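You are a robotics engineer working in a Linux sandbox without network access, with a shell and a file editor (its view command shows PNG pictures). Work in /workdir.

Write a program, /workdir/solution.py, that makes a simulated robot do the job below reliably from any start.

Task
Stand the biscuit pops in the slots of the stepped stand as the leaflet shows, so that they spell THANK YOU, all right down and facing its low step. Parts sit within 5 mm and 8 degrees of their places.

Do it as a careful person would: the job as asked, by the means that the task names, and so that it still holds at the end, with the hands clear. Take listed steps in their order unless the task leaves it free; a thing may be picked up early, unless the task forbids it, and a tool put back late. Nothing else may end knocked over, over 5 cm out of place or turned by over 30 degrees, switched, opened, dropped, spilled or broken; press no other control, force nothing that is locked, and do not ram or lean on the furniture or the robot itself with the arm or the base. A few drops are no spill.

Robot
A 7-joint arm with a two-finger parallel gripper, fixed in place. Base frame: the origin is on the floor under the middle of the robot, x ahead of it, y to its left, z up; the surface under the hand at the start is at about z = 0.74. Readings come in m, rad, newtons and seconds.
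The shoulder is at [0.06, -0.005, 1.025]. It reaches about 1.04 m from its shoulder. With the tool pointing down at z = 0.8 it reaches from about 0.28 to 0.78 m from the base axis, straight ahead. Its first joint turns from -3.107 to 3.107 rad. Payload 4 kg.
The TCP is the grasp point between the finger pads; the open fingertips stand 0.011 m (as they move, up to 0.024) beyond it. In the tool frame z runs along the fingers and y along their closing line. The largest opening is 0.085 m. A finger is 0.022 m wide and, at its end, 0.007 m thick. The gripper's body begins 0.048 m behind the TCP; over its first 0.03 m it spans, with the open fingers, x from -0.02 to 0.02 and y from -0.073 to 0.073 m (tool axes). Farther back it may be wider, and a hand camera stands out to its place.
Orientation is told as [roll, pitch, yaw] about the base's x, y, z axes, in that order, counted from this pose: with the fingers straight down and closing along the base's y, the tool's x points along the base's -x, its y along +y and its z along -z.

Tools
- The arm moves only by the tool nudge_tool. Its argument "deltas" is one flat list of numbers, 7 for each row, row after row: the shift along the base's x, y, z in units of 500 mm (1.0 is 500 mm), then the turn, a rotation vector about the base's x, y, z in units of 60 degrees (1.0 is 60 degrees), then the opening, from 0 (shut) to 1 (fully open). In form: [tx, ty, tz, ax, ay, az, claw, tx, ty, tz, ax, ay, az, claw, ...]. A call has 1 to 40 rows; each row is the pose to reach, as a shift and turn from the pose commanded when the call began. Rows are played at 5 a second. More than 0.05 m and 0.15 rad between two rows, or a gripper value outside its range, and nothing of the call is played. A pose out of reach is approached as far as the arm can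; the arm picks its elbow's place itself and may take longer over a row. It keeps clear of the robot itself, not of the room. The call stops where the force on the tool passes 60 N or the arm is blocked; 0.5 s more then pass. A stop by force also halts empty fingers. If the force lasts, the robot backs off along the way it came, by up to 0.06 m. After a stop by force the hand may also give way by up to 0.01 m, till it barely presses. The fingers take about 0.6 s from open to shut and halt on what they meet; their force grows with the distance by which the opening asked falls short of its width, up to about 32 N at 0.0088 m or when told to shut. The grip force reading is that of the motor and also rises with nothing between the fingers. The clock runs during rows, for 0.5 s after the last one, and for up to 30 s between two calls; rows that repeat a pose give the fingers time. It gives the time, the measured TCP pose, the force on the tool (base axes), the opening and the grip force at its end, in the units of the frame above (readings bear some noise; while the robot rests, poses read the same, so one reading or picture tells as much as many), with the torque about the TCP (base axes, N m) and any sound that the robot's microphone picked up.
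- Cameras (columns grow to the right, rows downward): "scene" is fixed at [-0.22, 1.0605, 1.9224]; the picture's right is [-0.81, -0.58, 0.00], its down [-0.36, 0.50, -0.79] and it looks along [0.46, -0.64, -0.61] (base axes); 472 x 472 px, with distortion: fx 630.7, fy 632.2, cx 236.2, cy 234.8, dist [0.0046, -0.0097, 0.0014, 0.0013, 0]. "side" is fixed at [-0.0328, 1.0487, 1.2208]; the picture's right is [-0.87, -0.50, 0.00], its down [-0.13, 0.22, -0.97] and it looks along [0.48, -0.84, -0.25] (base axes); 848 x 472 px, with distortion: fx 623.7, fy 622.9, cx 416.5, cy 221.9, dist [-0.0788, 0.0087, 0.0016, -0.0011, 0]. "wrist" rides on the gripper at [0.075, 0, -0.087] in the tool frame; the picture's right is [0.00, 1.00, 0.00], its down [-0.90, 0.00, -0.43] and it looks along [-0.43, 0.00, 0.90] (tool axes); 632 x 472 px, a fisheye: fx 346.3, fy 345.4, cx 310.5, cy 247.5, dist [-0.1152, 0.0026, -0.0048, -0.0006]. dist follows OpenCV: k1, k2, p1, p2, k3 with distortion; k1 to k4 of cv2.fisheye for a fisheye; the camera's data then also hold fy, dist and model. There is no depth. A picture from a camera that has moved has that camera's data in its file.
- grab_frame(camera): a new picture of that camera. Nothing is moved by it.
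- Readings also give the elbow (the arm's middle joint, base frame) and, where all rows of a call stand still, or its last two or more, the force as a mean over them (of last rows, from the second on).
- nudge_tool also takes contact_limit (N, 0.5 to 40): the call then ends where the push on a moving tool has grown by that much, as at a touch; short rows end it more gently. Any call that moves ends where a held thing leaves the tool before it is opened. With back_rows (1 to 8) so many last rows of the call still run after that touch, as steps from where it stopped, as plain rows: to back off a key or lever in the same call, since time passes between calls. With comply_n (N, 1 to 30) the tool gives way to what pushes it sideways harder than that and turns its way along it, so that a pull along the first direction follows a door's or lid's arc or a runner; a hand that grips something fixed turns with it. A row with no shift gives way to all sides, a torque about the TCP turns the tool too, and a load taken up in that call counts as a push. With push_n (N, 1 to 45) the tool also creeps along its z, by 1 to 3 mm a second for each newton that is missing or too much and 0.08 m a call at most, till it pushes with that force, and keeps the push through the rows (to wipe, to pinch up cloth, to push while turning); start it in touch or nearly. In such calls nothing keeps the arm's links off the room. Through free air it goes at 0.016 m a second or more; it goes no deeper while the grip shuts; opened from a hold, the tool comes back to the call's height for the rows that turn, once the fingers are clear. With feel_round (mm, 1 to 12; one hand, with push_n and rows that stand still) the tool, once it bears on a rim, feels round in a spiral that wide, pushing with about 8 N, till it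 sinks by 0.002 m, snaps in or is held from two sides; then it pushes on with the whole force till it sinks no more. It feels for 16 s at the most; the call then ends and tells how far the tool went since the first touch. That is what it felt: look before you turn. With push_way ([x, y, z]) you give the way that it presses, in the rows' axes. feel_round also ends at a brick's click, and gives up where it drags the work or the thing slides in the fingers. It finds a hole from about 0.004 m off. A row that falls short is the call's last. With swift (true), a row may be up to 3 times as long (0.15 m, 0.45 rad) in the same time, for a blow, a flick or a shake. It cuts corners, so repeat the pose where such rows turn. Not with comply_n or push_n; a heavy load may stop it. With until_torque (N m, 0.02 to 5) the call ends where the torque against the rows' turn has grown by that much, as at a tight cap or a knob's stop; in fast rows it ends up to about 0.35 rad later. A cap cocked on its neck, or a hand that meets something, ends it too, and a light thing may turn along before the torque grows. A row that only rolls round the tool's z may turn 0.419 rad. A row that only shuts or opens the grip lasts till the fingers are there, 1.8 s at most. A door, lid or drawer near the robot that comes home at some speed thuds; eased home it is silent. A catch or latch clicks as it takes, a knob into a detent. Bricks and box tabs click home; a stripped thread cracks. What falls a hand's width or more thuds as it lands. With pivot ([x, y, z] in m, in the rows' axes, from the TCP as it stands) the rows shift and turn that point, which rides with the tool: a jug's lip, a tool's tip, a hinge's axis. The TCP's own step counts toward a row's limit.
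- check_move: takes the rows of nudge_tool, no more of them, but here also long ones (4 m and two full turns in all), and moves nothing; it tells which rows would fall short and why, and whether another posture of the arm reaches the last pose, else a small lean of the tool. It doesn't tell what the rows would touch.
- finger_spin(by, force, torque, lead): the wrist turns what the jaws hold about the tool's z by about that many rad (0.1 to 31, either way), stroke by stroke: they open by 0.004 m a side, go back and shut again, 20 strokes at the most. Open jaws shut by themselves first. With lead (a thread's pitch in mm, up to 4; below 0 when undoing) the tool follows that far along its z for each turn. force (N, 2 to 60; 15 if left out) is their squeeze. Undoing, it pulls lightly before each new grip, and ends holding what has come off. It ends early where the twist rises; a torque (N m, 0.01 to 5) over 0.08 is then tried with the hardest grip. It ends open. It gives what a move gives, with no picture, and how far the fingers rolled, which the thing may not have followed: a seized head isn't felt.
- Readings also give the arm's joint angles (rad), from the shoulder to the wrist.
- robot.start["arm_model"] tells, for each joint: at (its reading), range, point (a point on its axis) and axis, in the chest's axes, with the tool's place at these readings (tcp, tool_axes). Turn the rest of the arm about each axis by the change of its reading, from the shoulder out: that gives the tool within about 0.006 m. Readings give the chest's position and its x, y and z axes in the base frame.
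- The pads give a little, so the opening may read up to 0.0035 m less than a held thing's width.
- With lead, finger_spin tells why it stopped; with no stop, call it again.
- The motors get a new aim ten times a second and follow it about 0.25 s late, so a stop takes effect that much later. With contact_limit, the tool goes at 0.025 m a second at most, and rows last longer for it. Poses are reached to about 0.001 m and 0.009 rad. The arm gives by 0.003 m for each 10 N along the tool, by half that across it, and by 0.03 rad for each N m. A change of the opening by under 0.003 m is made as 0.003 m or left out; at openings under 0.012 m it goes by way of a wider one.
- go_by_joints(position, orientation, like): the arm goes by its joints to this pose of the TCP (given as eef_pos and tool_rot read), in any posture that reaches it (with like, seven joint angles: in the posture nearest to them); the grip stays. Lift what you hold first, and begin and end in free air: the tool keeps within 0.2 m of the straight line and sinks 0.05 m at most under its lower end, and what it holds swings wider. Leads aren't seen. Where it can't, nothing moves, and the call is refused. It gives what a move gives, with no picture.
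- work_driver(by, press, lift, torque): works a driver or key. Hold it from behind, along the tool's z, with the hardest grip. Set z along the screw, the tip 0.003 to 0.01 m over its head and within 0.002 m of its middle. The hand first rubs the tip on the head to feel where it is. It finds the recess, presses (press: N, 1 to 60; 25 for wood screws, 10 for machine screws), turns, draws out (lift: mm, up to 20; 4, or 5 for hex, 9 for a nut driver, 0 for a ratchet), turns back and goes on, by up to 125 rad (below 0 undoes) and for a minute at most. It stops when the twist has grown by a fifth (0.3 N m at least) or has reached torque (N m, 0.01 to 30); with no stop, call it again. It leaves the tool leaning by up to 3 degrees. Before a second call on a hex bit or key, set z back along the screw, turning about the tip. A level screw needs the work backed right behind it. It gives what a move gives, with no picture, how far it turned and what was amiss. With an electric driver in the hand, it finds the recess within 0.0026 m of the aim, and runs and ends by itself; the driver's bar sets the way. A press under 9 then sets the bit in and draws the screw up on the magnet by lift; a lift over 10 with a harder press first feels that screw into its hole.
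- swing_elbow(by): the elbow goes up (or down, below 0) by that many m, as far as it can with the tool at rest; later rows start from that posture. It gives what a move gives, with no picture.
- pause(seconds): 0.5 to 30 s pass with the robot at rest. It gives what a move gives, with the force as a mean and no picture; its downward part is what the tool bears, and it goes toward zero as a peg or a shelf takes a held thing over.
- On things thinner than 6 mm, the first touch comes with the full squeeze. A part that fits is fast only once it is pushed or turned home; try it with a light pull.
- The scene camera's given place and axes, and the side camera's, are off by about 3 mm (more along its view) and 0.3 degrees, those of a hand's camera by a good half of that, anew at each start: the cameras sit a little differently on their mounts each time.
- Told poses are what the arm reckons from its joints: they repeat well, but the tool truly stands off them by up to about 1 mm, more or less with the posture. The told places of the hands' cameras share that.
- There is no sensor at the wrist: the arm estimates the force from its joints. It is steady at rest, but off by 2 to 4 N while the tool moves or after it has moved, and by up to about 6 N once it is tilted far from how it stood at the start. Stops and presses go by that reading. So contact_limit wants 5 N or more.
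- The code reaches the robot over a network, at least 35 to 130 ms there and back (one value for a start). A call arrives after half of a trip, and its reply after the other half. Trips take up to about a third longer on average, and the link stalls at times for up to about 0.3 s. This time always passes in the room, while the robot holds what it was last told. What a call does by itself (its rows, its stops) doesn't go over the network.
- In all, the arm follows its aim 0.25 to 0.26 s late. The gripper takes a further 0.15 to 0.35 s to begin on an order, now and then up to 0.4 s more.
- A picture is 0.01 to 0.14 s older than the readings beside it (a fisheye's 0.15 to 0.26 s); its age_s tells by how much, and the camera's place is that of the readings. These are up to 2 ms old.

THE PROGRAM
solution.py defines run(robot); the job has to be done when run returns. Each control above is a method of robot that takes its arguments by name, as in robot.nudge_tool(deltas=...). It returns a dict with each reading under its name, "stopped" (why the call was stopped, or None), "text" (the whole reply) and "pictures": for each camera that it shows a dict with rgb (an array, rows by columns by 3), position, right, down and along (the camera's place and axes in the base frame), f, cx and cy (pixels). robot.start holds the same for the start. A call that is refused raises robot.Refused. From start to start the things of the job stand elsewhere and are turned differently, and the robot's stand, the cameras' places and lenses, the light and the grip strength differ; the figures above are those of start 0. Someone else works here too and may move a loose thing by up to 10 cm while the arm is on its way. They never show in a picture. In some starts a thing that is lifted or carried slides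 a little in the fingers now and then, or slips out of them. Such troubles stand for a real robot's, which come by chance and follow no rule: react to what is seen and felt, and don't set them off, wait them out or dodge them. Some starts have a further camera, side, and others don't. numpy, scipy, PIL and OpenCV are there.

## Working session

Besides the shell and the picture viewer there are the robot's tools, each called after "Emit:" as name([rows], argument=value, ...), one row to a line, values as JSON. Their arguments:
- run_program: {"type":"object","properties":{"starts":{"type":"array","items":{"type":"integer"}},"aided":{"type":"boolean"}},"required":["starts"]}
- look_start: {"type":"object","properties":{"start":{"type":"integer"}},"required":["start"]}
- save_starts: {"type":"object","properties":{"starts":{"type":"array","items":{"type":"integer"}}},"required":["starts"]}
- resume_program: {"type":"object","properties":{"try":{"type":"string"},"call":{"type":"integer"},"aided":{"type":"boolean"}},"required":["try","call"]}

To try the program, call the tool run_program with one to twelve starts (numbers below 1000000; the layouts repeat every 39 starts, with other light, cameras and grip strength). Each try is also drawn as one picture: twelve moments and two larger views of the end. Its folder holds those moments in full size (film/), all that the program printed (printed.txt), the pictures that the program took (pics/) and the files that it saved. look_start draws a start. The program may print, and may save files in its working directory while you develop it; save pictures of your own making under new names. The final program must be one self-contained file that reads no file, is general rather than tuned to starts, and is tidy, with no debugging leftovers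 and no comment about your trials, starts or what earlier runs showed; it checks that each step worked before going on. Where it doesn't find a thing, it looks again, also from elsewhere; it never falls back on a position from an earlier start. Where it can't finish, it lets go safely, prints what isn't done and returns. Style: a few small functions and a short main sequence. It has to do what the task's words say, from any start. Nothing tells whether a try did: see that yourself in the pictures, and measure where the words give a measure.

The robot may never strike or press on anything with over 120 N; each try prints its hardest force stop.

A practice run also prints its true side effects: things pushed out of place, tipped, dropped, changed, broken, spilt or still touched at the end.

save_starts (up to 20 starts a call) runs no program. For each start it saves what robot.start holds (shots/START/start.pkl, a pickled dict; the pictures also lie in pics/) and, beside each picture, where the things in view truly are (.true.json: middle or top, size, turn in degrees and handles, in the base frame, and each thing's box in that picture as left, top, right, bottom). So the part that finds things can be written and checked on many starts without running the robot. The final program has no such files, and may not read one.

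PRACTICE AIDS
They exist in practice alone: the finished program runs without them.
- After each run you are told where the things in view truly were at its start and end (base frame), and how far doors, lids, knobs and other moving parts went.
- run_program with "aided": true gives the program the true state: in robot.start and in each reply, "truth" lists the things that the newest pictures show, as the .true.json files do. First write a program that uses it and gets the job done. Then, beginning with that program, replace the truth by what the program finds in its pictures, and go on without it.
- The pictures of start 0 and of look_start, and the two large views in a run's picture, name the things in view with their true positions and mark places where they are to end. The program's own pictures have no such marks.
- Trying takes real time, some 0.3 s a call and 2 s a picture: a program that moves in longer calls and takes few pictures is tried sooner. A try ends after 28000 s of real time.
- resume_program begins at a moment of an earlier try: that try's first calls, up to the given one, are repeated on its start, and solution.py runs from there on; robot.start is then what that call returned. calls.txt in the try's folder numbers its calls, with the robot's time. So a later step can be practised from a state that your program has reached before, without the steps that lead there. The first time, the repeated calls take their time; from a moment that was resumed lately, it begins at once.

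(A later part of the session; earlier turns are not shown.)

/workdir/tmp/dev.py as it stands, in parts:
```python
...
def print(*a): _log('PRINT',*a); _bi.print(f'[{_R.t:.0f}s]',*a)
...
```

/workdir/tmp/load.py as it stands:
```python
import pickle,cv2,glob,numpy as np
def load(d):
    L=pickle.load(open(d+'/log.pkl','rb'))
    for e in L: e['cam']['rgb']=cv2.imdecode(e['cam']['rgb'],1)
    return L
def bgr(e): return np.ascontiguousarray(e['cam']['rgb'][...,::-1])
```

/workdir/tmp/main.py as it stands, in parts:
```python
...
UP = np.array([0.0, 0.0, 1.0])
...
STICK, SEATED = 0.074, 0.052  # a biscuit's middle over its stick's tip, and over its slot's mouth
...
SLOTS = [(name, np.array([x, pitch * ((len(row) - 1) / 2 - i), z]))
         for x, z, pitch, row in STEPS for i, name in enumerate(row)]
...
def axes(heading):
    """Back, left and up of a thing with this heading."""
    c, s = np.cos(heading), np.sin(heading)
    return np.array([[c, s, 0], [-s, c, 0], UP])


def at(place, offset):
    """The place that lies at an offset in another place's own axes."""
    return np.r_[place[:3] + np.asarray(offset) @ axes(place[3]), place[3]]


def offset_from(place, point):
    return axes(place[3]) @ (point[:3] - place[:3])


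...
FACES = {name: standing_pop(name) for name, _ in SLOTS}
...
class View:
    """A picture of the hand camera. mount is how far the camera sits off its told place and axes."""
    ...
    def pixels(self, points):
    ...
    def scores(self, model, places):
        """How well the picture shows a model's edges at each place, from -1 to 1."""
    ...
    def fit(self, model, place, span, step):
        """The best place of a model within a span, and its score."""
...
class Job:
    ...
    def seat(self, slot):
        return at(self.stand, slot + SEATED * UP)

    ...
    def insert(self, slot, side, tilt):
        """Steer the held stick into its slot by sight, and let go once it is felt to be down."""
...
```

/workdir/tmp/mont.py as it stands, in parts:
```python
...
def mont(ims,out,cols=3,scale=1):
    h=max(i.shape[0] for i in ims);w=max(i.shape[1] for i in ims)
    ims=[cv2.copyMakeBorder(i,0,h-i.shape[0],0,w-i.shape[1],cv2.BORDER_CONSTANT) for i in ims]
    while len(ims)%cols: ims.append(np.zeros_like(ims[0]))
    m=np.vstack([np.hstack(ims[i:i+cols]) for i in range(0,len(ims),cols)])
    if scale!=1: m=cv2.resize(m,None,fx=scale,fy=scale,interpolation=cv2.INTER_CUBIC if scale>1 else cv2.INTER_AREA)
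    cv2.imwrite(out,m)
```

```bash
cd /workdir && cut -c1-220 runs/010_start4/out.txt | grep -v '^  #.*go \|^  #.*fingers' | head -150; python3 -c "
import sys; sys.path.insert(0,'tmp')
from load import *; from mont import mont
L=load('runs/010_start3')
for i in range(6,14): print(i,L[i]['tag'],L[i]['n'])
mont([bgr(L[i]) for i in (8,9,10,11,12,13)],'tmp/m.png',3)
"
```

```text
  #1 t7.0 joints [0.42, 0.0001, 1.0798] None
  #3 PIC 0 find_stand prepare
STAND 0.64 [ 0.5982  0.0966  0.     -0.0954] ([0.601, 0.098, 0.795], -5.0)
  #5 PIC 1 look_from prepare
  #8 PIC 2 look_from prepare
  #10 PIC 3 look_from prepare
POPS (0.12, 0.16) heart:0.71(heart,[-0.3  0.2],-2,tilt2) N:0.65(n,[-0.6  0.2],0,tilt2) Y:0.56(y,[-0.6  0.2],1,tilt2) flower:0.56(flower,[ 1.6 -0.1],3,tilt2) A:0.67(a,[-0.5  0.4],-2,tilt2) teddy:0.48(teddy,[-1.1  0.3],-4,
  #13 PIC 4 look_from prepare
POPS (0.12, 0.16) H:0.71(h,[-0.   0.3],-0,tilt2) heart:0.64(heart,[ 0.6 -0.5],3,tilt2) T:0.62(t,[-0.9 -0.1],1,tilt2) K:0.61(k,[-1.5  0.9],4,tilt2) O:0.50(o,[-0.4  0.6],-0,tilt2) U:0.53(u,[-0.9 -0.5],1,tilt2) teddy:0.49(t
  #16 PIC 5 look_from find_standing
POPS (0.012, 0.012) teddy:0.55(teddy,[-1.3 -0.3],-1,tilt2)
GRIP -1 0.0
  #18 t45.8 feel 8 p [0.5763, -0.1793, 0.8481] F [0.9, -0.7, 0.3] o 0.022 0.1 j [-0.8, 0.95, -0.92, 1.4, 0.78, 1.17, 1.33]  
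FEEL transfer 0.0
  #23 PIC 6 look_from find_slot
STAND 0.45 [ 0.5993  0.096   0.     -0.1012] ([0.601, 0.098, 0.795], -5.0)
RIM 0.3 [-0.1  0.1  0. ]
  #25 PIC 7 insert transfer
TIP 0.46 [-2.   0.4  0. ] slide 0.0 1 [ 0.1  0.8 48. ]
  #27 t61.9 feel 20 p [0.6559, 0.1734, 0.931] F [0.1, -0.2, 0.4] o 0.0088 26.1 j [-0.02, 0.97, -0.85, 0.93, 0.68, 1.47, 0.85]  
FEEL insert 0.0
  #30 PIC 8 is_set fill
POPS (0.006, 0.003)
  #33 PIC 9 look_from <genexpr>
POPS (0.006, 0.003)
  #36 PIC 10 look_from <genexpr>
POPS (0.006, 0.003)
  #37 PIC 11 is_set fill
POPS (0.006, 0.003)
  #40 PIC 12 look_from <genexpr>
POPS (0.006, 0.003)
  #43 PIC 13 look_from <genexpr>
POPS (0.006, 0.003)
  #46 PIC 14 look_from find_standing
POPS (0.012, 0.012) teddy:0.55(teddy,[0.1 0.2],4,tilt2)
GRIP 1 2.0
  #48 t107.5 feel 8 p [0.6311, 0.4185, 0.8481] F [0.4, -1.7, 0.8] o 0.0216 0.1 j [0.58, 1.19, -0.16, 0.47, 0.11, 1.47, -2.13]  
FEEL transfer 0.0
  #53 PIC 15 look_from find_slot
STAND 0.54 [ 0.6     0.0998  0.     -0.093 ] ([0.601, 0.098, 0.795], -5.0)
RIM 0.39 [-0.3 -0.4  0. ]
  #55 PIC 16 insert transfer
TIP 0.4 [1.5 1.8 0. ] slide 0.0 0 [ 0.2 -0.4 48. ]
  #57 t121.3 feel 20 p [0.6548, 0.171, 0.9519] F [-3.6, -0.2, 0.0] o 0.0085 24.7 j [0.2, 0.83, -0.14, 0.91, 0.06, 1.41, -1.97] stopped in row 13: the force on the tool changed by as much as was asked; the commanded pose 
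FEEL insert 20.9
  #60 PIC 17 insert transfer
TIP 0.44 [2.5 1.2 0. ] slide 0.0 0 [ 1.2 -0.3 48. ]
  #62 t127.5 feel 20 p [0.655, 0.1719, 0.9519] F [-2.2, -0.5, 0.8] o 0.0085 25.4 j [0.21, 0.82, -0.12, 0.92, 0.06, 1.39, -1.97] stopped in row 12: the force on the tool changed by as much as was asked; the commanded pose
FEEL insert 20.9
  #65 PIC 18 insert transfer
TIP 0.46 [3.  1.4 0. ] slide 0.0 0 [ 2.2 -0.2 48. ]
  #67 t133.8 feel 20 p [0.655, 0.1712, 0.9519] F [-2.4, -0.9, -0.2] o 0.0085 25.1 j [0.22, 0.82, -0.11, 0.92, 0.05, 1.39, -1.97] stopped in row 13: the force on the tool changed by as much as was asked; the commanded pos
FEEL insert 20.9
PRINT teddy: the stick does not go into its slot
  #70 t137.0 withdraw 3 p [0.6553, 0.1717, 1.0056] F [-0.3, 0.0, -0.8] o 0.0085 24.9 j [0.23, 0.79, -0.1, 0.8, 0.04, 1.53, -1.96]  
  #71 t141.6 put_down 20 p [0.6318, 0.4192, 0.8832] F [1.3, -0.9, -1.1] o 0.0085 25.0 j [0.6, 1.17, -0.11, 0.39, 0.08, 1.56, -2.13]  
  #72 t142.6 put_down 2 p [0.6314, 0.4192, 0.8828] F [-0.2, 0.3, -0.7] o 0.0085 24.7 j [0.6, 1.17, -0.11, 0.4, 0.08, 1.55, -2.13]  
  #73 t146.7 feel 18 p [0.6316, 0.4184, 0.8482] F [1.4, -1.0, -0.2] o 0.0085 24.4 j [0.59, 1.18, -0.16, 0.49, 0.13, 1.45, -2.15]  
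FEEL put_down 0.0
  #75 t149.4 put_down 3 p [0.6314, 0.4189, 0.8835] F [0.6, -0.1, 0.1] o 0.0216 0.1 j [0.59, 1.17, -0.16, 0.4, 0.12, 1.55, -2.14]  
  #76 t154.0 withdraw 20 p [0.4206, 0.0004, 1.0801] F [-0.1, -1.2, -1.1] o 0.0216 0.1 j [-0.02, 0.12, -0.02, 1.62, 0.0, 1.39, -1.57]  
  #77 t154.8 withdraw 1 p [0.4207, 0.0004, 1.0799] F [-0.2, -1.0, -1.1] o 0.0216 0.0 j [-0.02, 0.12, -0.02, 1.62, 0.0, 1.39, -1.57]  
  #78 t155.7 joints [0.4202, -0.0001, 1.0802] None
  #79 PIC 19 is_set fill
POPS (0.006, 0.003)
  #81 PIC 20 look_from <genexpr>
POPS (0.006, 0.003)
  #84 PIC 21 look_from <genexpr>
POPS (0.006, 0.003)
  #86 PIC 22 look_from find_standing
POPS (0.12, 0.16) heart:0.70(heart,[-0.7  0. ],-3,tilt2) N:0.64(n,[-0.7 -0.1],0,tilt2) flower:0.55(flower,[ 1.2 -0.3],4,tilt2) Y:0.56(y,[-0.8  0. ],0,tilt2) A:0.67(a,[-0.9 -0. ],0,tilt2)
  #89 PIC 23 look_from find_standing
POPS (0.12, 0.16) H:0.71(h,[-1.4  0.2],-0,tilt2) heart:0.64(heart,[-0.1 -0.6],3,tilt2) T:0.62(t,[-1.  -0.4],2,tilt2) K:0.60(k,[-1.1  0.6],5,tilt2) O:0.50(o,[-0.4  0.3],-1,tilt2) teddy:0.49(teddy,[-1.3 -0.3],3,tilt1) U:0.
  #91 PIC 24 look_from find_standing
POPS (0.012, 0.012) teddy:0.57(teddy,[-0.7 -0.1],4,tilt1)
GRIP 1 4.0
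  #93 t189.8 feel 8 p [0.6319, 0.4173, 0.8472] F [0.9, -0.9, -0.8] o 0.0216 0.0 j [0.53, 1.18, -0.33, 0.51, 0.24, 1.44, -2.11]  
FEEL transfer 0.0
  #98 PIC 25 look_from find_slot
STAND 0.54 [ 0.6007  0.1019  0.     -0.0985] ([0.602, 0.098, 0.795], -6.0)
RIM 0.36 [0.9 0.2 0. ]
  #100 PIC 26 insert transfer
TIP 0.41 [2.  4.4 0. ] slide 0.0 0 [ 0.3 -0.6 48. ]
  #102 t203.7 feel 20 p [0.6552, 0.1695, 0.9513] F [-2.3, -0.4, -0.6] o 0.0085 26.1 j [0.11, 0.83, -0.32, 0.94, 0.17, 1.37, -2.02] stopped in row 13: the force on the tool changed by as much as was asked; the commanded p
FEEL insert 20.4
  #105 PIC 27 insert transfer
TIP 0.44 [2.3 4.  0. ] slide -1.0 0 [ 1.3 -0.5 49. ]
  #107 t210.0 feel 20 p [0.6555, 0.1697, 0.9513] F [-1.9, -1.0, 0.2] o 0.0085 26.6 j [0.12, 0.83, -0.3, 0.94, 0.16, 1.38, -2.02] stopped in row 13: the force on the tool changed by as much as was asked; the commanded pos
FEEL insert 20.4
  #110 PIC 28 insert transfer
TIP 0.43 [3.3 3.  0. ] slide 0.0 0 [ 2.4 -1.4 48. ]
  #112 t216.4 feel 20 p [0.6553, 0.1698, 0.9512] F [-2.9, -0.5, -0.8] o 0.0085 26.2 j [0.13, 0.83, -0.29, 0.94, 0.15, 1.37, -2.01] stopped in row 13: the force on the tool changed by as much as was asked; the commanded p
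FEEL insert 20.3
PRINT teddy: the stick does not go into its slot
  #115 t219.7 withdraw 3 p [0.656, 0.1694, 1.0049] F [-0.2, -0.7, -0.3] o 0.0085 26.4 j [0.14, 0.8, -0.28, 0.82, 0.14, 1.51, -2.0]  
  #116 t224.2 put_down 20 p [0.6336, 0.4174, 0.8836] F [0.6, -0.1, 0.1] o 0.0085 26.1 j [0.55, 1.16, -0.28, 0.44, 0.2, 1.52, -2.09]  
  #117 t225.2 put_down 2 p [0.6335, 0.4171, 0.8835] F [0.3, 0.2, 0.1] o 0.0085 26.1 j [0.55, 1.16, -0.28, 0.44, 0.21, 1.52, -2.09]  
  #118 t229.3 feel 18 p [0.6332, 0.4171, 0.8475] F [0.2, -0.4, 0.6] o 0.0085 26.8 j [0.53, 1.18, -0.32, 0.53, 0.24, 1.42, -2.11]  
FEEL put_down 0.0
  #120 t232.1 put_down 3 p [0.6332, 0.4169, 0.8832] F [-0.4, -0.1, -0.1] o 0.0224 0.0 j [0.54, 1.16, -0.32, 0.45, 0.23, 1.51, -2.1]  
  #121 t236.6 withdraw 20 p [0.4211, 0.0002, 1.0803] F [0.9, -0.7, 0.2] o 0.0224 0.1 j [-0.18, 0.12, -0.21, 1.62, 0.03, 1.39, -1.61]  
  #122 t237.4 withdraw 1 p [0.4211, 0.0002, 1.0801] F [0.9, -0.5, 0.1] o 0.0224 0.0 j [-0.18, 0.12, -0.21, 1.62, 0.03, 1.39, -1.61]  
  #123 t238.5 joints [0.4198, -0.0005, 1.08] None
  #124 PIC 29 is_set fill
POPS (0.006, 0.003)
  #126 PIC 30 look_from <genexpr>
POPS (0.006, 0.003)
  #129 PIC 31 look_from <genexpr>
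POPS (0.006, 0.003)
  #131 PIC 32 look_from find_standing
POPS (0.12, 0.16) heart:0.70(heart,[-0.3 -0.2],-2,tilt2) N:0.64(n,[-0.6 -0.3],1,tilt2) Y:0.57(y,[-0.4  0.1],0,tilt2) flower:0.55(flower,[ 1.6 -0.3],3,tilt2) A:0.67(a,[-0.5  0.2],-1,tilt2)
  #134 PIC 33 look_from find_standing
POPS (0.12, 0.16) H:0.71(h,[-0.5 -2.2],1,tilt5) K:0.61(k,[-2.6 -1.2],4,tilt4) heart:0.67(heart,[-0.3  0.2],2,tilt2) T:0.65(t,[-0.2  0.4],1,tilt3) O:0.51(o,[-0.4 -1.2],-0,tilt4) teddy:0.48(teddy,[-0.2  0.2],2,tilt3) U:0.5
  #136 PIC 34 look_from find_standing
POPS (0.012, 0.012) teddy:0.57(teddy,[0.3 0. ],4,tilt3)
GRIP 1 4.0
  #138 t274.7 feel 8 p [0.6324, 0.4184, 0.8478] F [0.4, -1.3, -0.1] o 0.0224 0.0 j [0.53, 1.2, -0.34, 0.48, 0.25, 1.46, -2.04]  
FEEL transfer 0.0
  #145 PIC 35 look_from find_slot
STAND 0.52 [ 0.6012  0.1021  0.     -0.1012] ([0.602, 0.099, 0.795], -6.0)
RIM 0.36 [ 0.7 -0.1  0. ]
  #147 PIC 36 insert transfer
TIP 0.43 [1.4 3.3 0. ] slide 0.0 0 [ 0.6 -0.4 48. ]
  #149 t291.6 feel 20 p [0.6566, 0.1697, 0.9522] F [-2.8, 0.5, 2.0] o 0.0085 20.4 j [0.11, 0.84, -0.32, 0.91, 0.17, 1.41, -2.02] stopped in row 13: the force on the tool changed by as much as was asked; the commanded pos
FEEL insert 21.3
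  #152 PIC 37 insert transfer
TIP 0.44 [3.2 3.8 0. ] slide 1.0 0 [ 1.6 -0.3 47. ]
  #154 t297.9 feel 20 p [0.6559, 0.17, 0.9522] F [-2.1, 0.1, 0.4] o 0.0085 20.2 j [0.11, 0.82, -0.31, 0.95, 0.16, 1.37, -2.02] stopped in row 13: the force on the tool changed by as much as was asked; the commanded pose 
FEEL insert 21.3
  #157 PIC 38 insert transfer
TIP 0.46 [2.3 2.2 0. ] slide 1.0 0 [ 1.7 -1.3 47. ]
  #159 t304.0 feel 20 p [0.6567, 0.1702, 0.9521] F [-2.4, 0.2, 0.6] o 0.0085 19.8 j [0.13, 0.83, -0.29, 0.92, 0.16, 1.39, -2.02] stopped in row 12: the force on the tool changed by as much as was asked; the commanded pos
FEEL insert 21.2
PRINT teddy: the stick does not go into its slot
  #162 t307.3 withdraw 3 p [0.6576, 0.17, 1.0052] F [-0.2, -0.9, 0.0] o 0.0085 20.2 j [0.14, 0.8, -0.28, 0.81, 0.14, 1.52, -2.01]  
  #163 t311.8 put_down 20 p [0.6336, 0.4175, 0.8828] F [0.4, -1.5, 0.2] o 0.0085 20.4 j [0.55, 1.17, -0.3, 0.43, 0.22, 1.52, -2.02]  
  #164 t312.8 put_down 2 p [0.6333, 0.4173, 0.8826] F [0.4, -0.3, -0.6] o 0.0085 20.3 j [0.55, 1.16, -0.3, 0.43, 0.22, 1.52, -2.02]  
  #165 t316.9 feel 18 p [0.6329, 0.4174, 0.8482] F [-0.3, -0.6, 0.0] o 0.0085 20.2 j [0.53, 1.18, -0.35, 0.52, 0.26, 1.43, -2.04]  
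FEEL put_down 0.0
  #167 t319.7 put_down 3 p [0.6329, 0.4178, 0.8834] F [0.5, -0.7, 0.6] o 0.0224 0.1 j [0.54, 1.17, -0.34, 0.43, 0.25, 1.52, -2.03]  
  #168 t324.2 withdraw 20 p [0.421, 0.0003, 1.0798] F [0.9, -0.6, 0.4] o 0.0224 0.1 j [-0.18, 0.12, -0.21, 1.62, 0.02, 1.39, -1.59]  
  #169 t325.0 withdraw 1 p [0.4211, 0.0003, 1.0796] F [0.9, -0.5, 0.4] o 0.0224 0.2 j [-0.18, 0.12, -0.21, 1.62, 0.02, 1.39, -1.59]  
  #170 t326.1 joints [0.4204, -0.0002, 1.0797] None
  #173 PIC 39 look_from find_standing
POPS (0.012, 0.012) flower:0.64(flower,[0.1 0.3],1,tilt2)
GRIP -1 0.0
  #175 t337.7 feel 8 p [0.6517, -0.2672, 0.8476] F [0.2, -0.9, 0.1] o 0.0224 0.1 j [-0.55, 1.01, -0.33, 0.89, 0.29, 1.27, 1.88]  
FEEL transfer 0.0
  #180 PIC 40 look_from find_slot
STAND 0.68 [ 0.6018  0.1     0.     -0.1094] ([0.602, 0.099, 0.795], -6.0)
6 look_from find_slot 24
7 insert transfer 26
8 is_set fill 31
9 look_from <genexpr> 33
10 look_from <genexpr> 36
11 is_set fill 37
12 look_from <genexpr> 40
13 look_from <genexpr> 43
```

View /workdir/tmp/m.png

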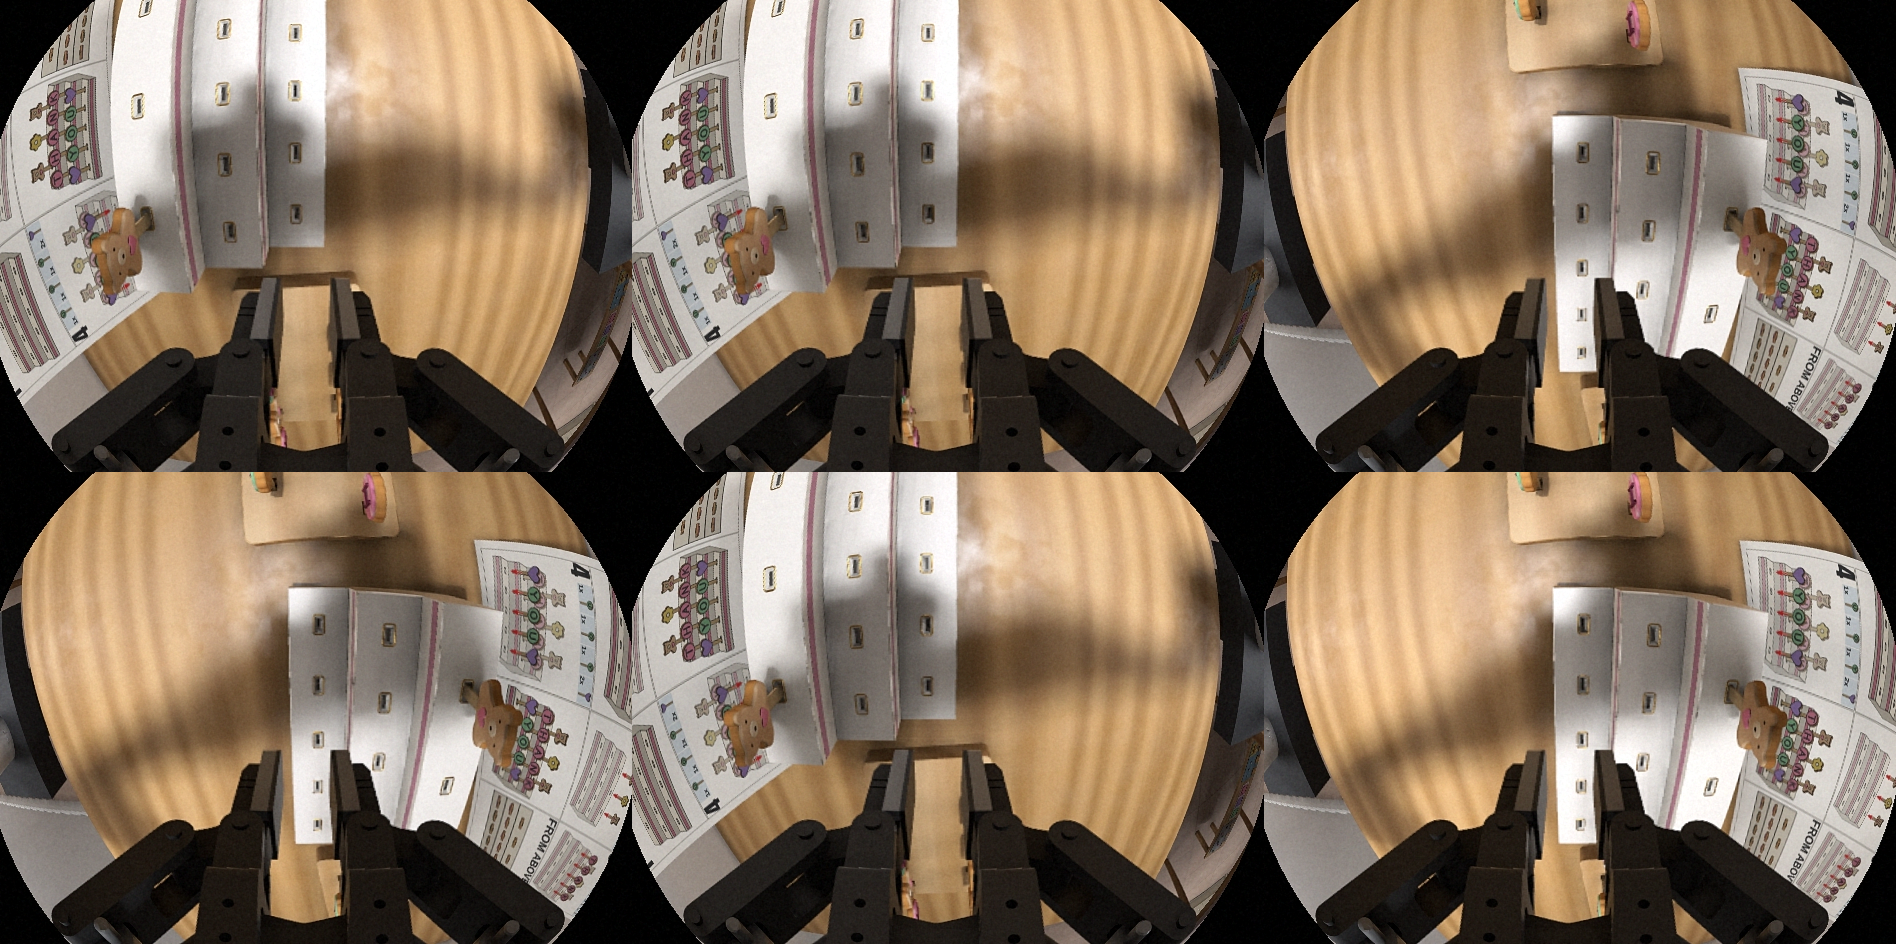

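```bash
cd /workdir && cat > tmp/t1.py <<'E'
import sys; sys.path.insert(0,'tmp')
from load import *; from mont import mont
from main import *
np.set_printoptions(precision=2,suppress=True,linewidth=200)
ims=[]
for run,idx in (('010_start3',(5,8,10)),('010_start4',(5,8,10))):
  L=load('runs/'+run)
  for i in idx:
    e=L[i]; v=View(e['cam'],e['mount'])
    if i==5:
        t=min((t for t in e['truth'] if 'teddy' in t['name']),key=lambda t:norm(np.array(t['centre'])-e['state']['eef_pos'])); seat=np.r_[t['centre'][:2],0.82,radians(t['yaw']+90)]
    else: seat=at(e['stand'],SLOTS[0][1]+SEATED*UP)
    p,s=v.fit(FACES['teddy'],seat,(.006,.004,radians(20)),(.001,.001,radians(4)))
    M=FACES['teddy']
    per=np.array([v.scores(M[k:k+1],p[None])[0] for k in range(len(M))])
    print(run,i,s,offset_from(seat,p)*1e3,np.degrees(p[3]-seat[3]),len(M))
    print(per)
    im=bgr(e); u0,v0=v.pixels(p[:3]); K=8
    x0,y0=int(u0-45),int(v0-50)
    c=cv2.resize(im[y0:y0+100,x0:x0+90],None,fx=K//1,fy=K//1,interpolation=cv2.INTER_CUBIC)
    for cols,col in ((slice(0,3),(0,255,0)),(slice(3,6),(255,0,0))):
        P=p[:3]+M[:,cols]@axes(p[3]); u,w=v.pixels(P)
        for a,b in zip(u,w): cv2.circle(c,(int((a-x0+.5)*K),int((b-y0+.5)*K)),2,col,-1)
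    ims.append(c)
mont(ims,'tmp/m.png',3,0.8)
E
python3 tmp/t1.py
```

```text
010_start3 5 0.5722305 [0.5  0.44 0.  ] -0.24999999999999994 97
[ 0.6   0.56  0.36  0.11  0.29  0.17  0.01  0.3   0.67  0.76  0.13  0.78  0.58  0.53  0.2  -0.15 -0.09  0.26 -0.01  0.27  0.82  0.83  0.85  0.85  0.86  0.82  0.85  0.82  0.7   0.79  0.84  0.81  0.8
  0.84  0.87  0.83  0.83  0.84  0.81  0.69  0.64  0.18  0.31  0.22  0.11  0.23  0.36  0.67  0.18  0.17  0.22  0.2   0.17  0.11  0.18  0.17  0.17  0.16  0.14  0.14  0.87  0.9   0.89  0.87  0.84  0.83
  0.68  0.64  0.62  0.26  0.77  0.65  0.74  0.74  0.76  0.77  0.77  0.84  0.83  0.82  0.78  0.71  0.72  0.6   0.67  0.75  0.71  0.69  0.73  0.8   0.84  0.87  0.86  0.85  0.85  0.83  0.76]
010_start3 8 0.40170237 [-2.44 -0.85  0.  ] -3.4999999999999987 97
[ 0.56  0.19  0.12 -0.56 -0.73 -0.74 -0.7  -0.67  0.56  0.58  0.82  0.81  0.86  0.84  0.8   0.73  0.68  0.78  0.72  0.55  0.78  0.85  0.85  0.82  0.83  0.86  0.78  0.75  0.67 -0.11  0.36  0.16 -0.24
 -0.1   0.24  0.21 -0.05 -0.8  -0.71 -0.68 -0.34  0.04  0.09 -0.24 -0.61 -0.12  0.36  0.51  0.16  0.03  0.07  0.03  0.02  0.13  0.14  0.11  0.12  0.1   0.11  0.16  0.67  0.68  0.75  0.82  0.86  0.82
  0.47 -0.12  0.56  0.51  0.57  0.79  0.84  0.84  0.85  0.86  0.85  0.84  0.82  0.73  0.76  0.78  0.81  0.77  0.63  0.71  0.72  0.77  0.82  0.83  0.8   0.7   0.7   0.66  0.7   0.68  0.55]
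010_start3 10 0.38914356 [-1.82  1.08  0.  ] 5.7500000000000036 97
[ 0.52  0.26  0.13 -0.02  0.12 -0.1   0.02 -0.32  0.51  0.23  0.3   0.59  0.36  0.06 -0.28  0.19 -0.05 -0.02 -0.46  0.33  0.71  0.73  0.81  0.83  0.9   0.88  0.75  0.71  0.3   0.81  0.87  0.41  0.77
  0.74  0.71  0.74  0.77  0.53  0.39 -0.17 -0.74 -0.8  -0.84 -0.73 -0.48 -0.32 -0.21  0.44  0.12  0.05  0.14  0.09  0.12 -0.02  0.1   0.08  0.1   0.07  0.08 -0.05  0.81  0.84  0.8   0.76  0.72  0.65
  0.52  0.62  0.59 -0.55  0.4   0.39  0.66  0.6   0.59  0.57  0.62  0.76  0.82  0.78  0.75  0.7   0.69  0.4   0.76  0.77  0.72  0.76  0.8   0.83  0.84  0.85  0.85  0.86  0.86  0.85  0.79]
010_start4 5 0.5458399 [1.26 0.22 0.  ] -1.2499999999999987 97
[ 0.63  0.55  0.37  0.08 -0.05  0.1   0.07  0.03  0.43  0.59  0.35  0.75  0.58  0.45  0.16  0.03  0.06  0.26  0.15  0.27  0.79  0.8   0.8   0.82  0.82  0.82  0.85  0.8   0.75  0.75  0.82  0.8   0.79
  0.83  0.84  0.81  0.78  0.79  0.78  0.73  0.64  0.45  0.31  0.11  0.12  0.25  0.27  0.66  0.09  0.11  0.14  0.13  0.06 -0.01  0.12  0.12  0.11  0.1   0.06  0.07  0.86  0.88  0.85  0.82  0.82  0.78
  0.68  0.67  0.56  0.33  0.76  0.6   0.69  0.7   0.7   0.72  0.75  0.79  0.81  0.8   0.77  0.69  0.66  0.56  0.59  0.71  0.7   0.68  0.72  0.78  0.81  0.84  0.86  0.86  0.84  0.81  0.73]
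010_start4 8 0.35827848 [-2.73 -0.79  0.  ] -5.25 97
[ 0.08 -0.37 -0.54 -0.55 -0.51 -0.49 -0.5  -0.51 -0.55 -0.63 -0.73 -0.12  0.73  0.37 -0.74 -0.71 -0.71 -0.69 -0.65 -0.26  0.77  0.83  0.8   0.83  0.85  0.81  0.63  0.84  0.82  0.8   0.82  0.77 -0.31
  0.75  0.8   0.87  0.82  0.8   0.74  0.83  0.63  0.07  0.01 -0.09 -0.23  0.07  0.2   0.56  0.07  0.01  0.11  0.09 -0.01  0.02  0.12  0.07  0.06  0.09  0.07  0.11  0.77  0.79  0.75  0.7   0.71  0.57
  0.62  0.66  0.41  0.45  0.68  0.48  0.58  0.63  0.67  0.71  0.74  0.76  0.76  0.78  0.76  0.69  0.73  0.7   0.6   0.77  0.74  0.72  0.73  0.79  0.82  0.85  0.85  0.83  0.8   0.75  0.58]
010_start4 10 0.3640092 [-2.5   0.63  0.  ] 6.750000000000002 97
[ 0.42  0.23 -0.05 -0.14 -0.23 -0.13 -0.1  -0.27  0.27  0.39  0.24  0.36  0.1   0.01 -0.29 -0.06  0.04 -0.11 -0.19  0.26  0.53  0.66  0.81  0.84  0.85  0.85  0.82  0.73  0.49  0.78  0.74  0.48  0.79
  0.81  0.75  0.76  0.74  0.59  0.34 -0.23 -0.78 -0.82 -0.77 -0.73 -0.66  0.17 -0.02  0.47  0.1   0.08  0.1   0.11  0.09 -0.    0.06  0.02  0.05  0.03  0.01 -0.03  0.79  0.77  0.73  0.68  0.6   0.55
  0.55  0.59  0.49 -0.25  0.42  0.38  0.57  0.59  0.57  0.54  0.54  0.7   0.76  0.73  0.69  0.65  0.63  0.53  0.74  0.79  0.74  0.68  0.75  0.81  0.82  0.83  0.83  0.84  0.84  0.8   0.73]
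```

View /workdir/tmp/m.png

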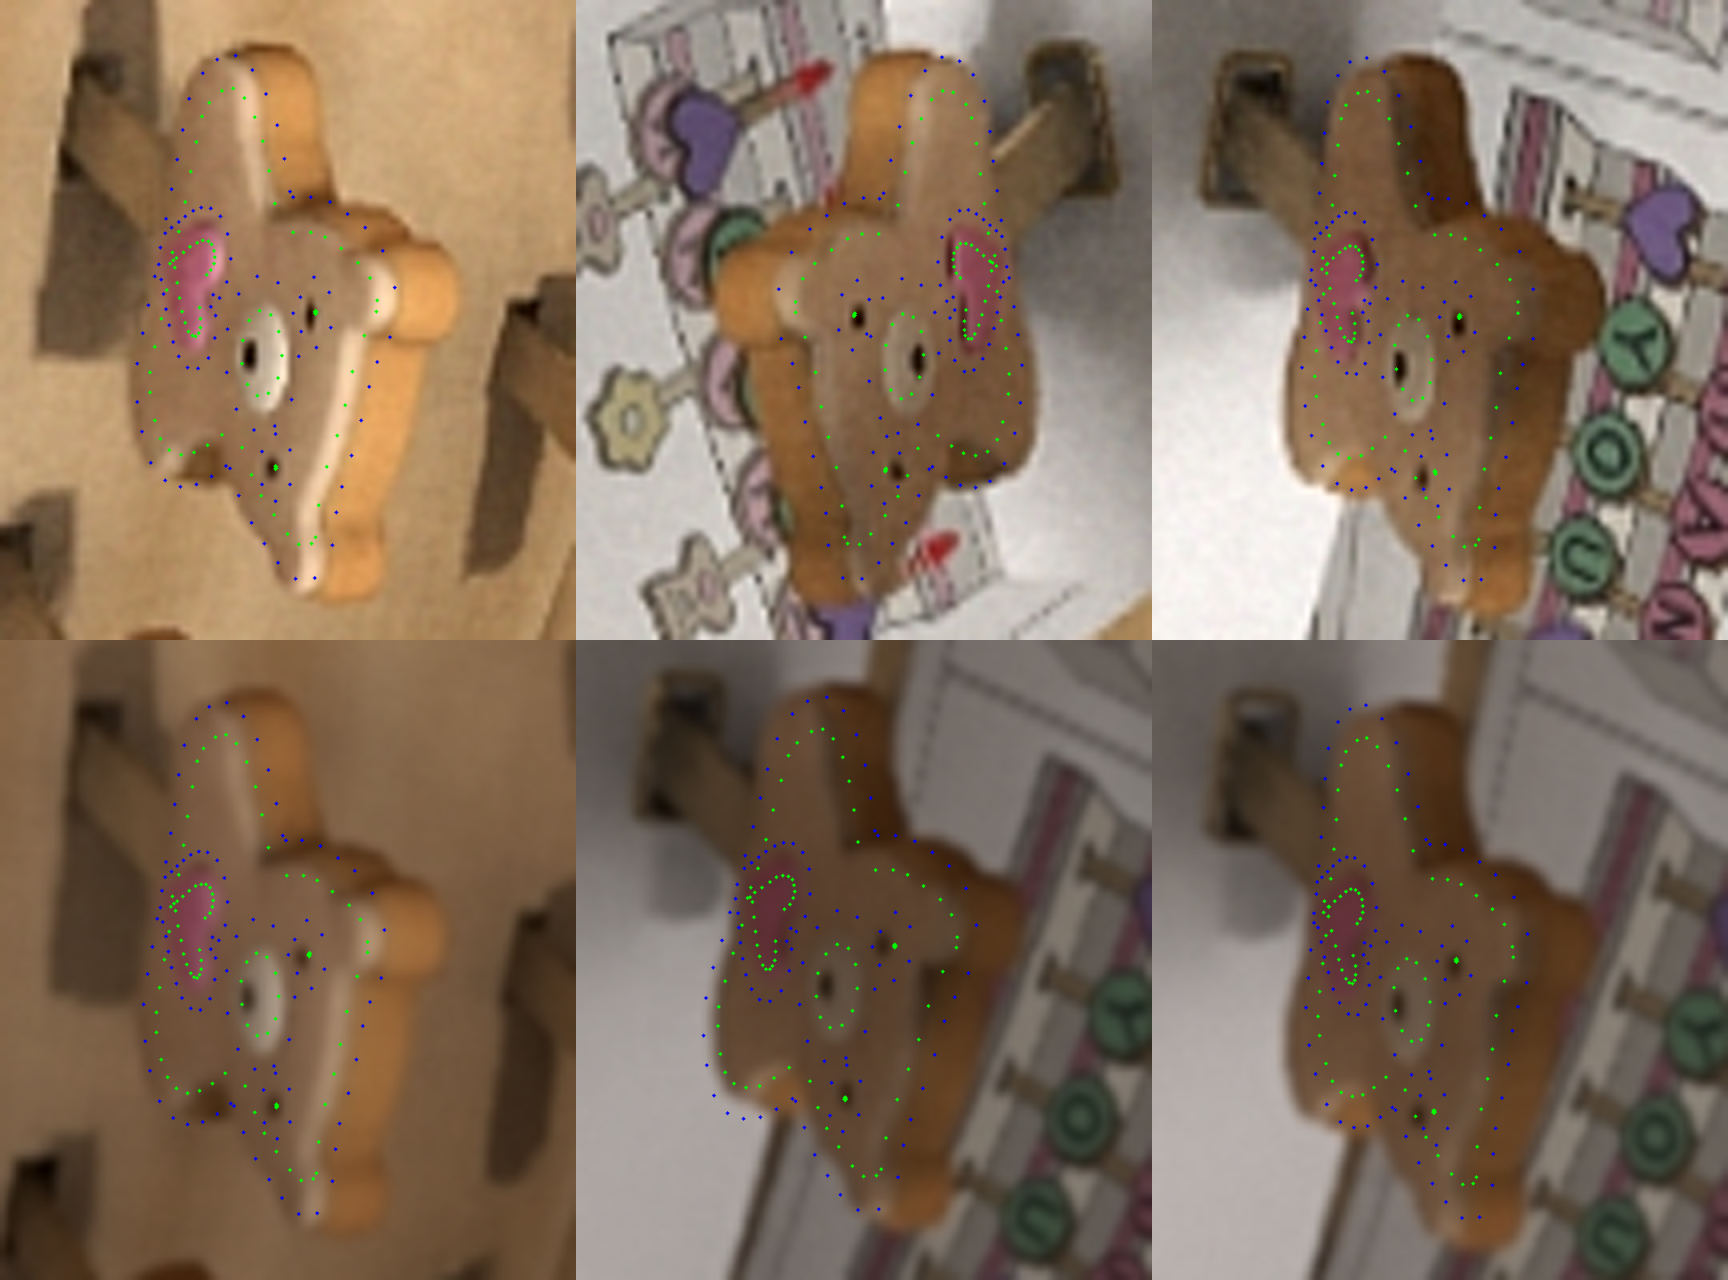

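```bash
cd /workdir && cat runs/010_start4/printed.txt | head -40; grep -n 'PRINT\|THUD\|FEEL\|GRIP' runs/010_start4/out.txt | cut -c1-200 | sed -n 22,90p
```

```text
[135s] teddy: the stick does not go into its slot
[217s] teddy: the stick does not go into its slot
[305s] teddy: the stick does not go into its slot
[407s] teddy: the stick does not go into its slot
[740s] teddy: no teddy pop is in sight
[995s] teddy: no teddy pop is in sight
[1062s] H: something is in the fingers' way
[1409s] K: no K pop is in sight
[1672s] K: no K pop is in sight
[1939s] K: no K pop is in sight
[2198s] K: no K pop is in sight
[2448s] Not in place: teddy, flower, teddy, K
222:FEEL insert 21.2
224:PRINT teddy: the stick does not go into its slot
230:FEEL put_down 0.0
240:GRIP -1 0.0
243:FEEL transfer 0.0
256:FEEL insert 0.0
271:GRIP 1 6.0
274:FEEL transfer 0.0
287:FEEL insert 32.0
294:FEEL insert 33.3
301:FEEL insert 33.2
303:PRINT teddy: the stick does not go into its slot
308:  #221 t419.8 feel 18 p [0.6342, 0.419, 0.8557] F [1.4, -0.2, -0.2] o 0.0085 24.8 j [0.57, 1.16, -0.06, 0.5, -0.04, 1.44, -1.86] stopped in row 18: the force on the tool changed by as much as was 
309:FEEL put_down 7.9
334:GRIP 1 10.0
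337:FEEL transfer 0.0
352:FEEL insert 0.0
470:PRINT teddy: no teddy pop is in sight
581:PRINT teddy: no teddy pop is in sight
590:GRIP 1 0.0
593:FEEL transfer 0.0
606:FEEL insert 0.0
622:GRIP 1 0.0
625:FEEL transfer 26.5
626:PRINT H: something is in the fingers' way
655:GRIP 1 0.0
658:FEEL transfer 0.0
671:FEEL insert 0.0
680:GRIP -1 0.0
683:FEEL transfer 0.0
696:FEEL insert 0.0
704:GRIP -1 0.0
707:FEEL transfer 0.0
720:FEEL insert 0.0
821:PRINT K: no K pop is in sight
932:PRINT K: no K pop is in sight
1043:PRINT K: no K pop is in sight
1154:PRINT K: no K pop is in sight
1163:GRIP 1 0.0
1166:FEEL transfer 0.0
1180:FEEL insert 0.0
1192:GRIP -1 0.0
1195:FEEL transfer 0.0
1215:FEEL insert 0.0
1224:GRIP 1 0.0
1227:FEEL transfer 0.0
1240:FEEL insert 0.0
1248:GRIP 1 0.0
1251:FEEL transfer 0.0
1264:FEEL insert 21.0
1271:FEEL insert 0.0
1280:GRIP -1 0.0
1283:FEEL transfer 0.0
1296:FEEL insert 0.0
1368:PRINT Not in place: teddy, flower, teddy, K
```

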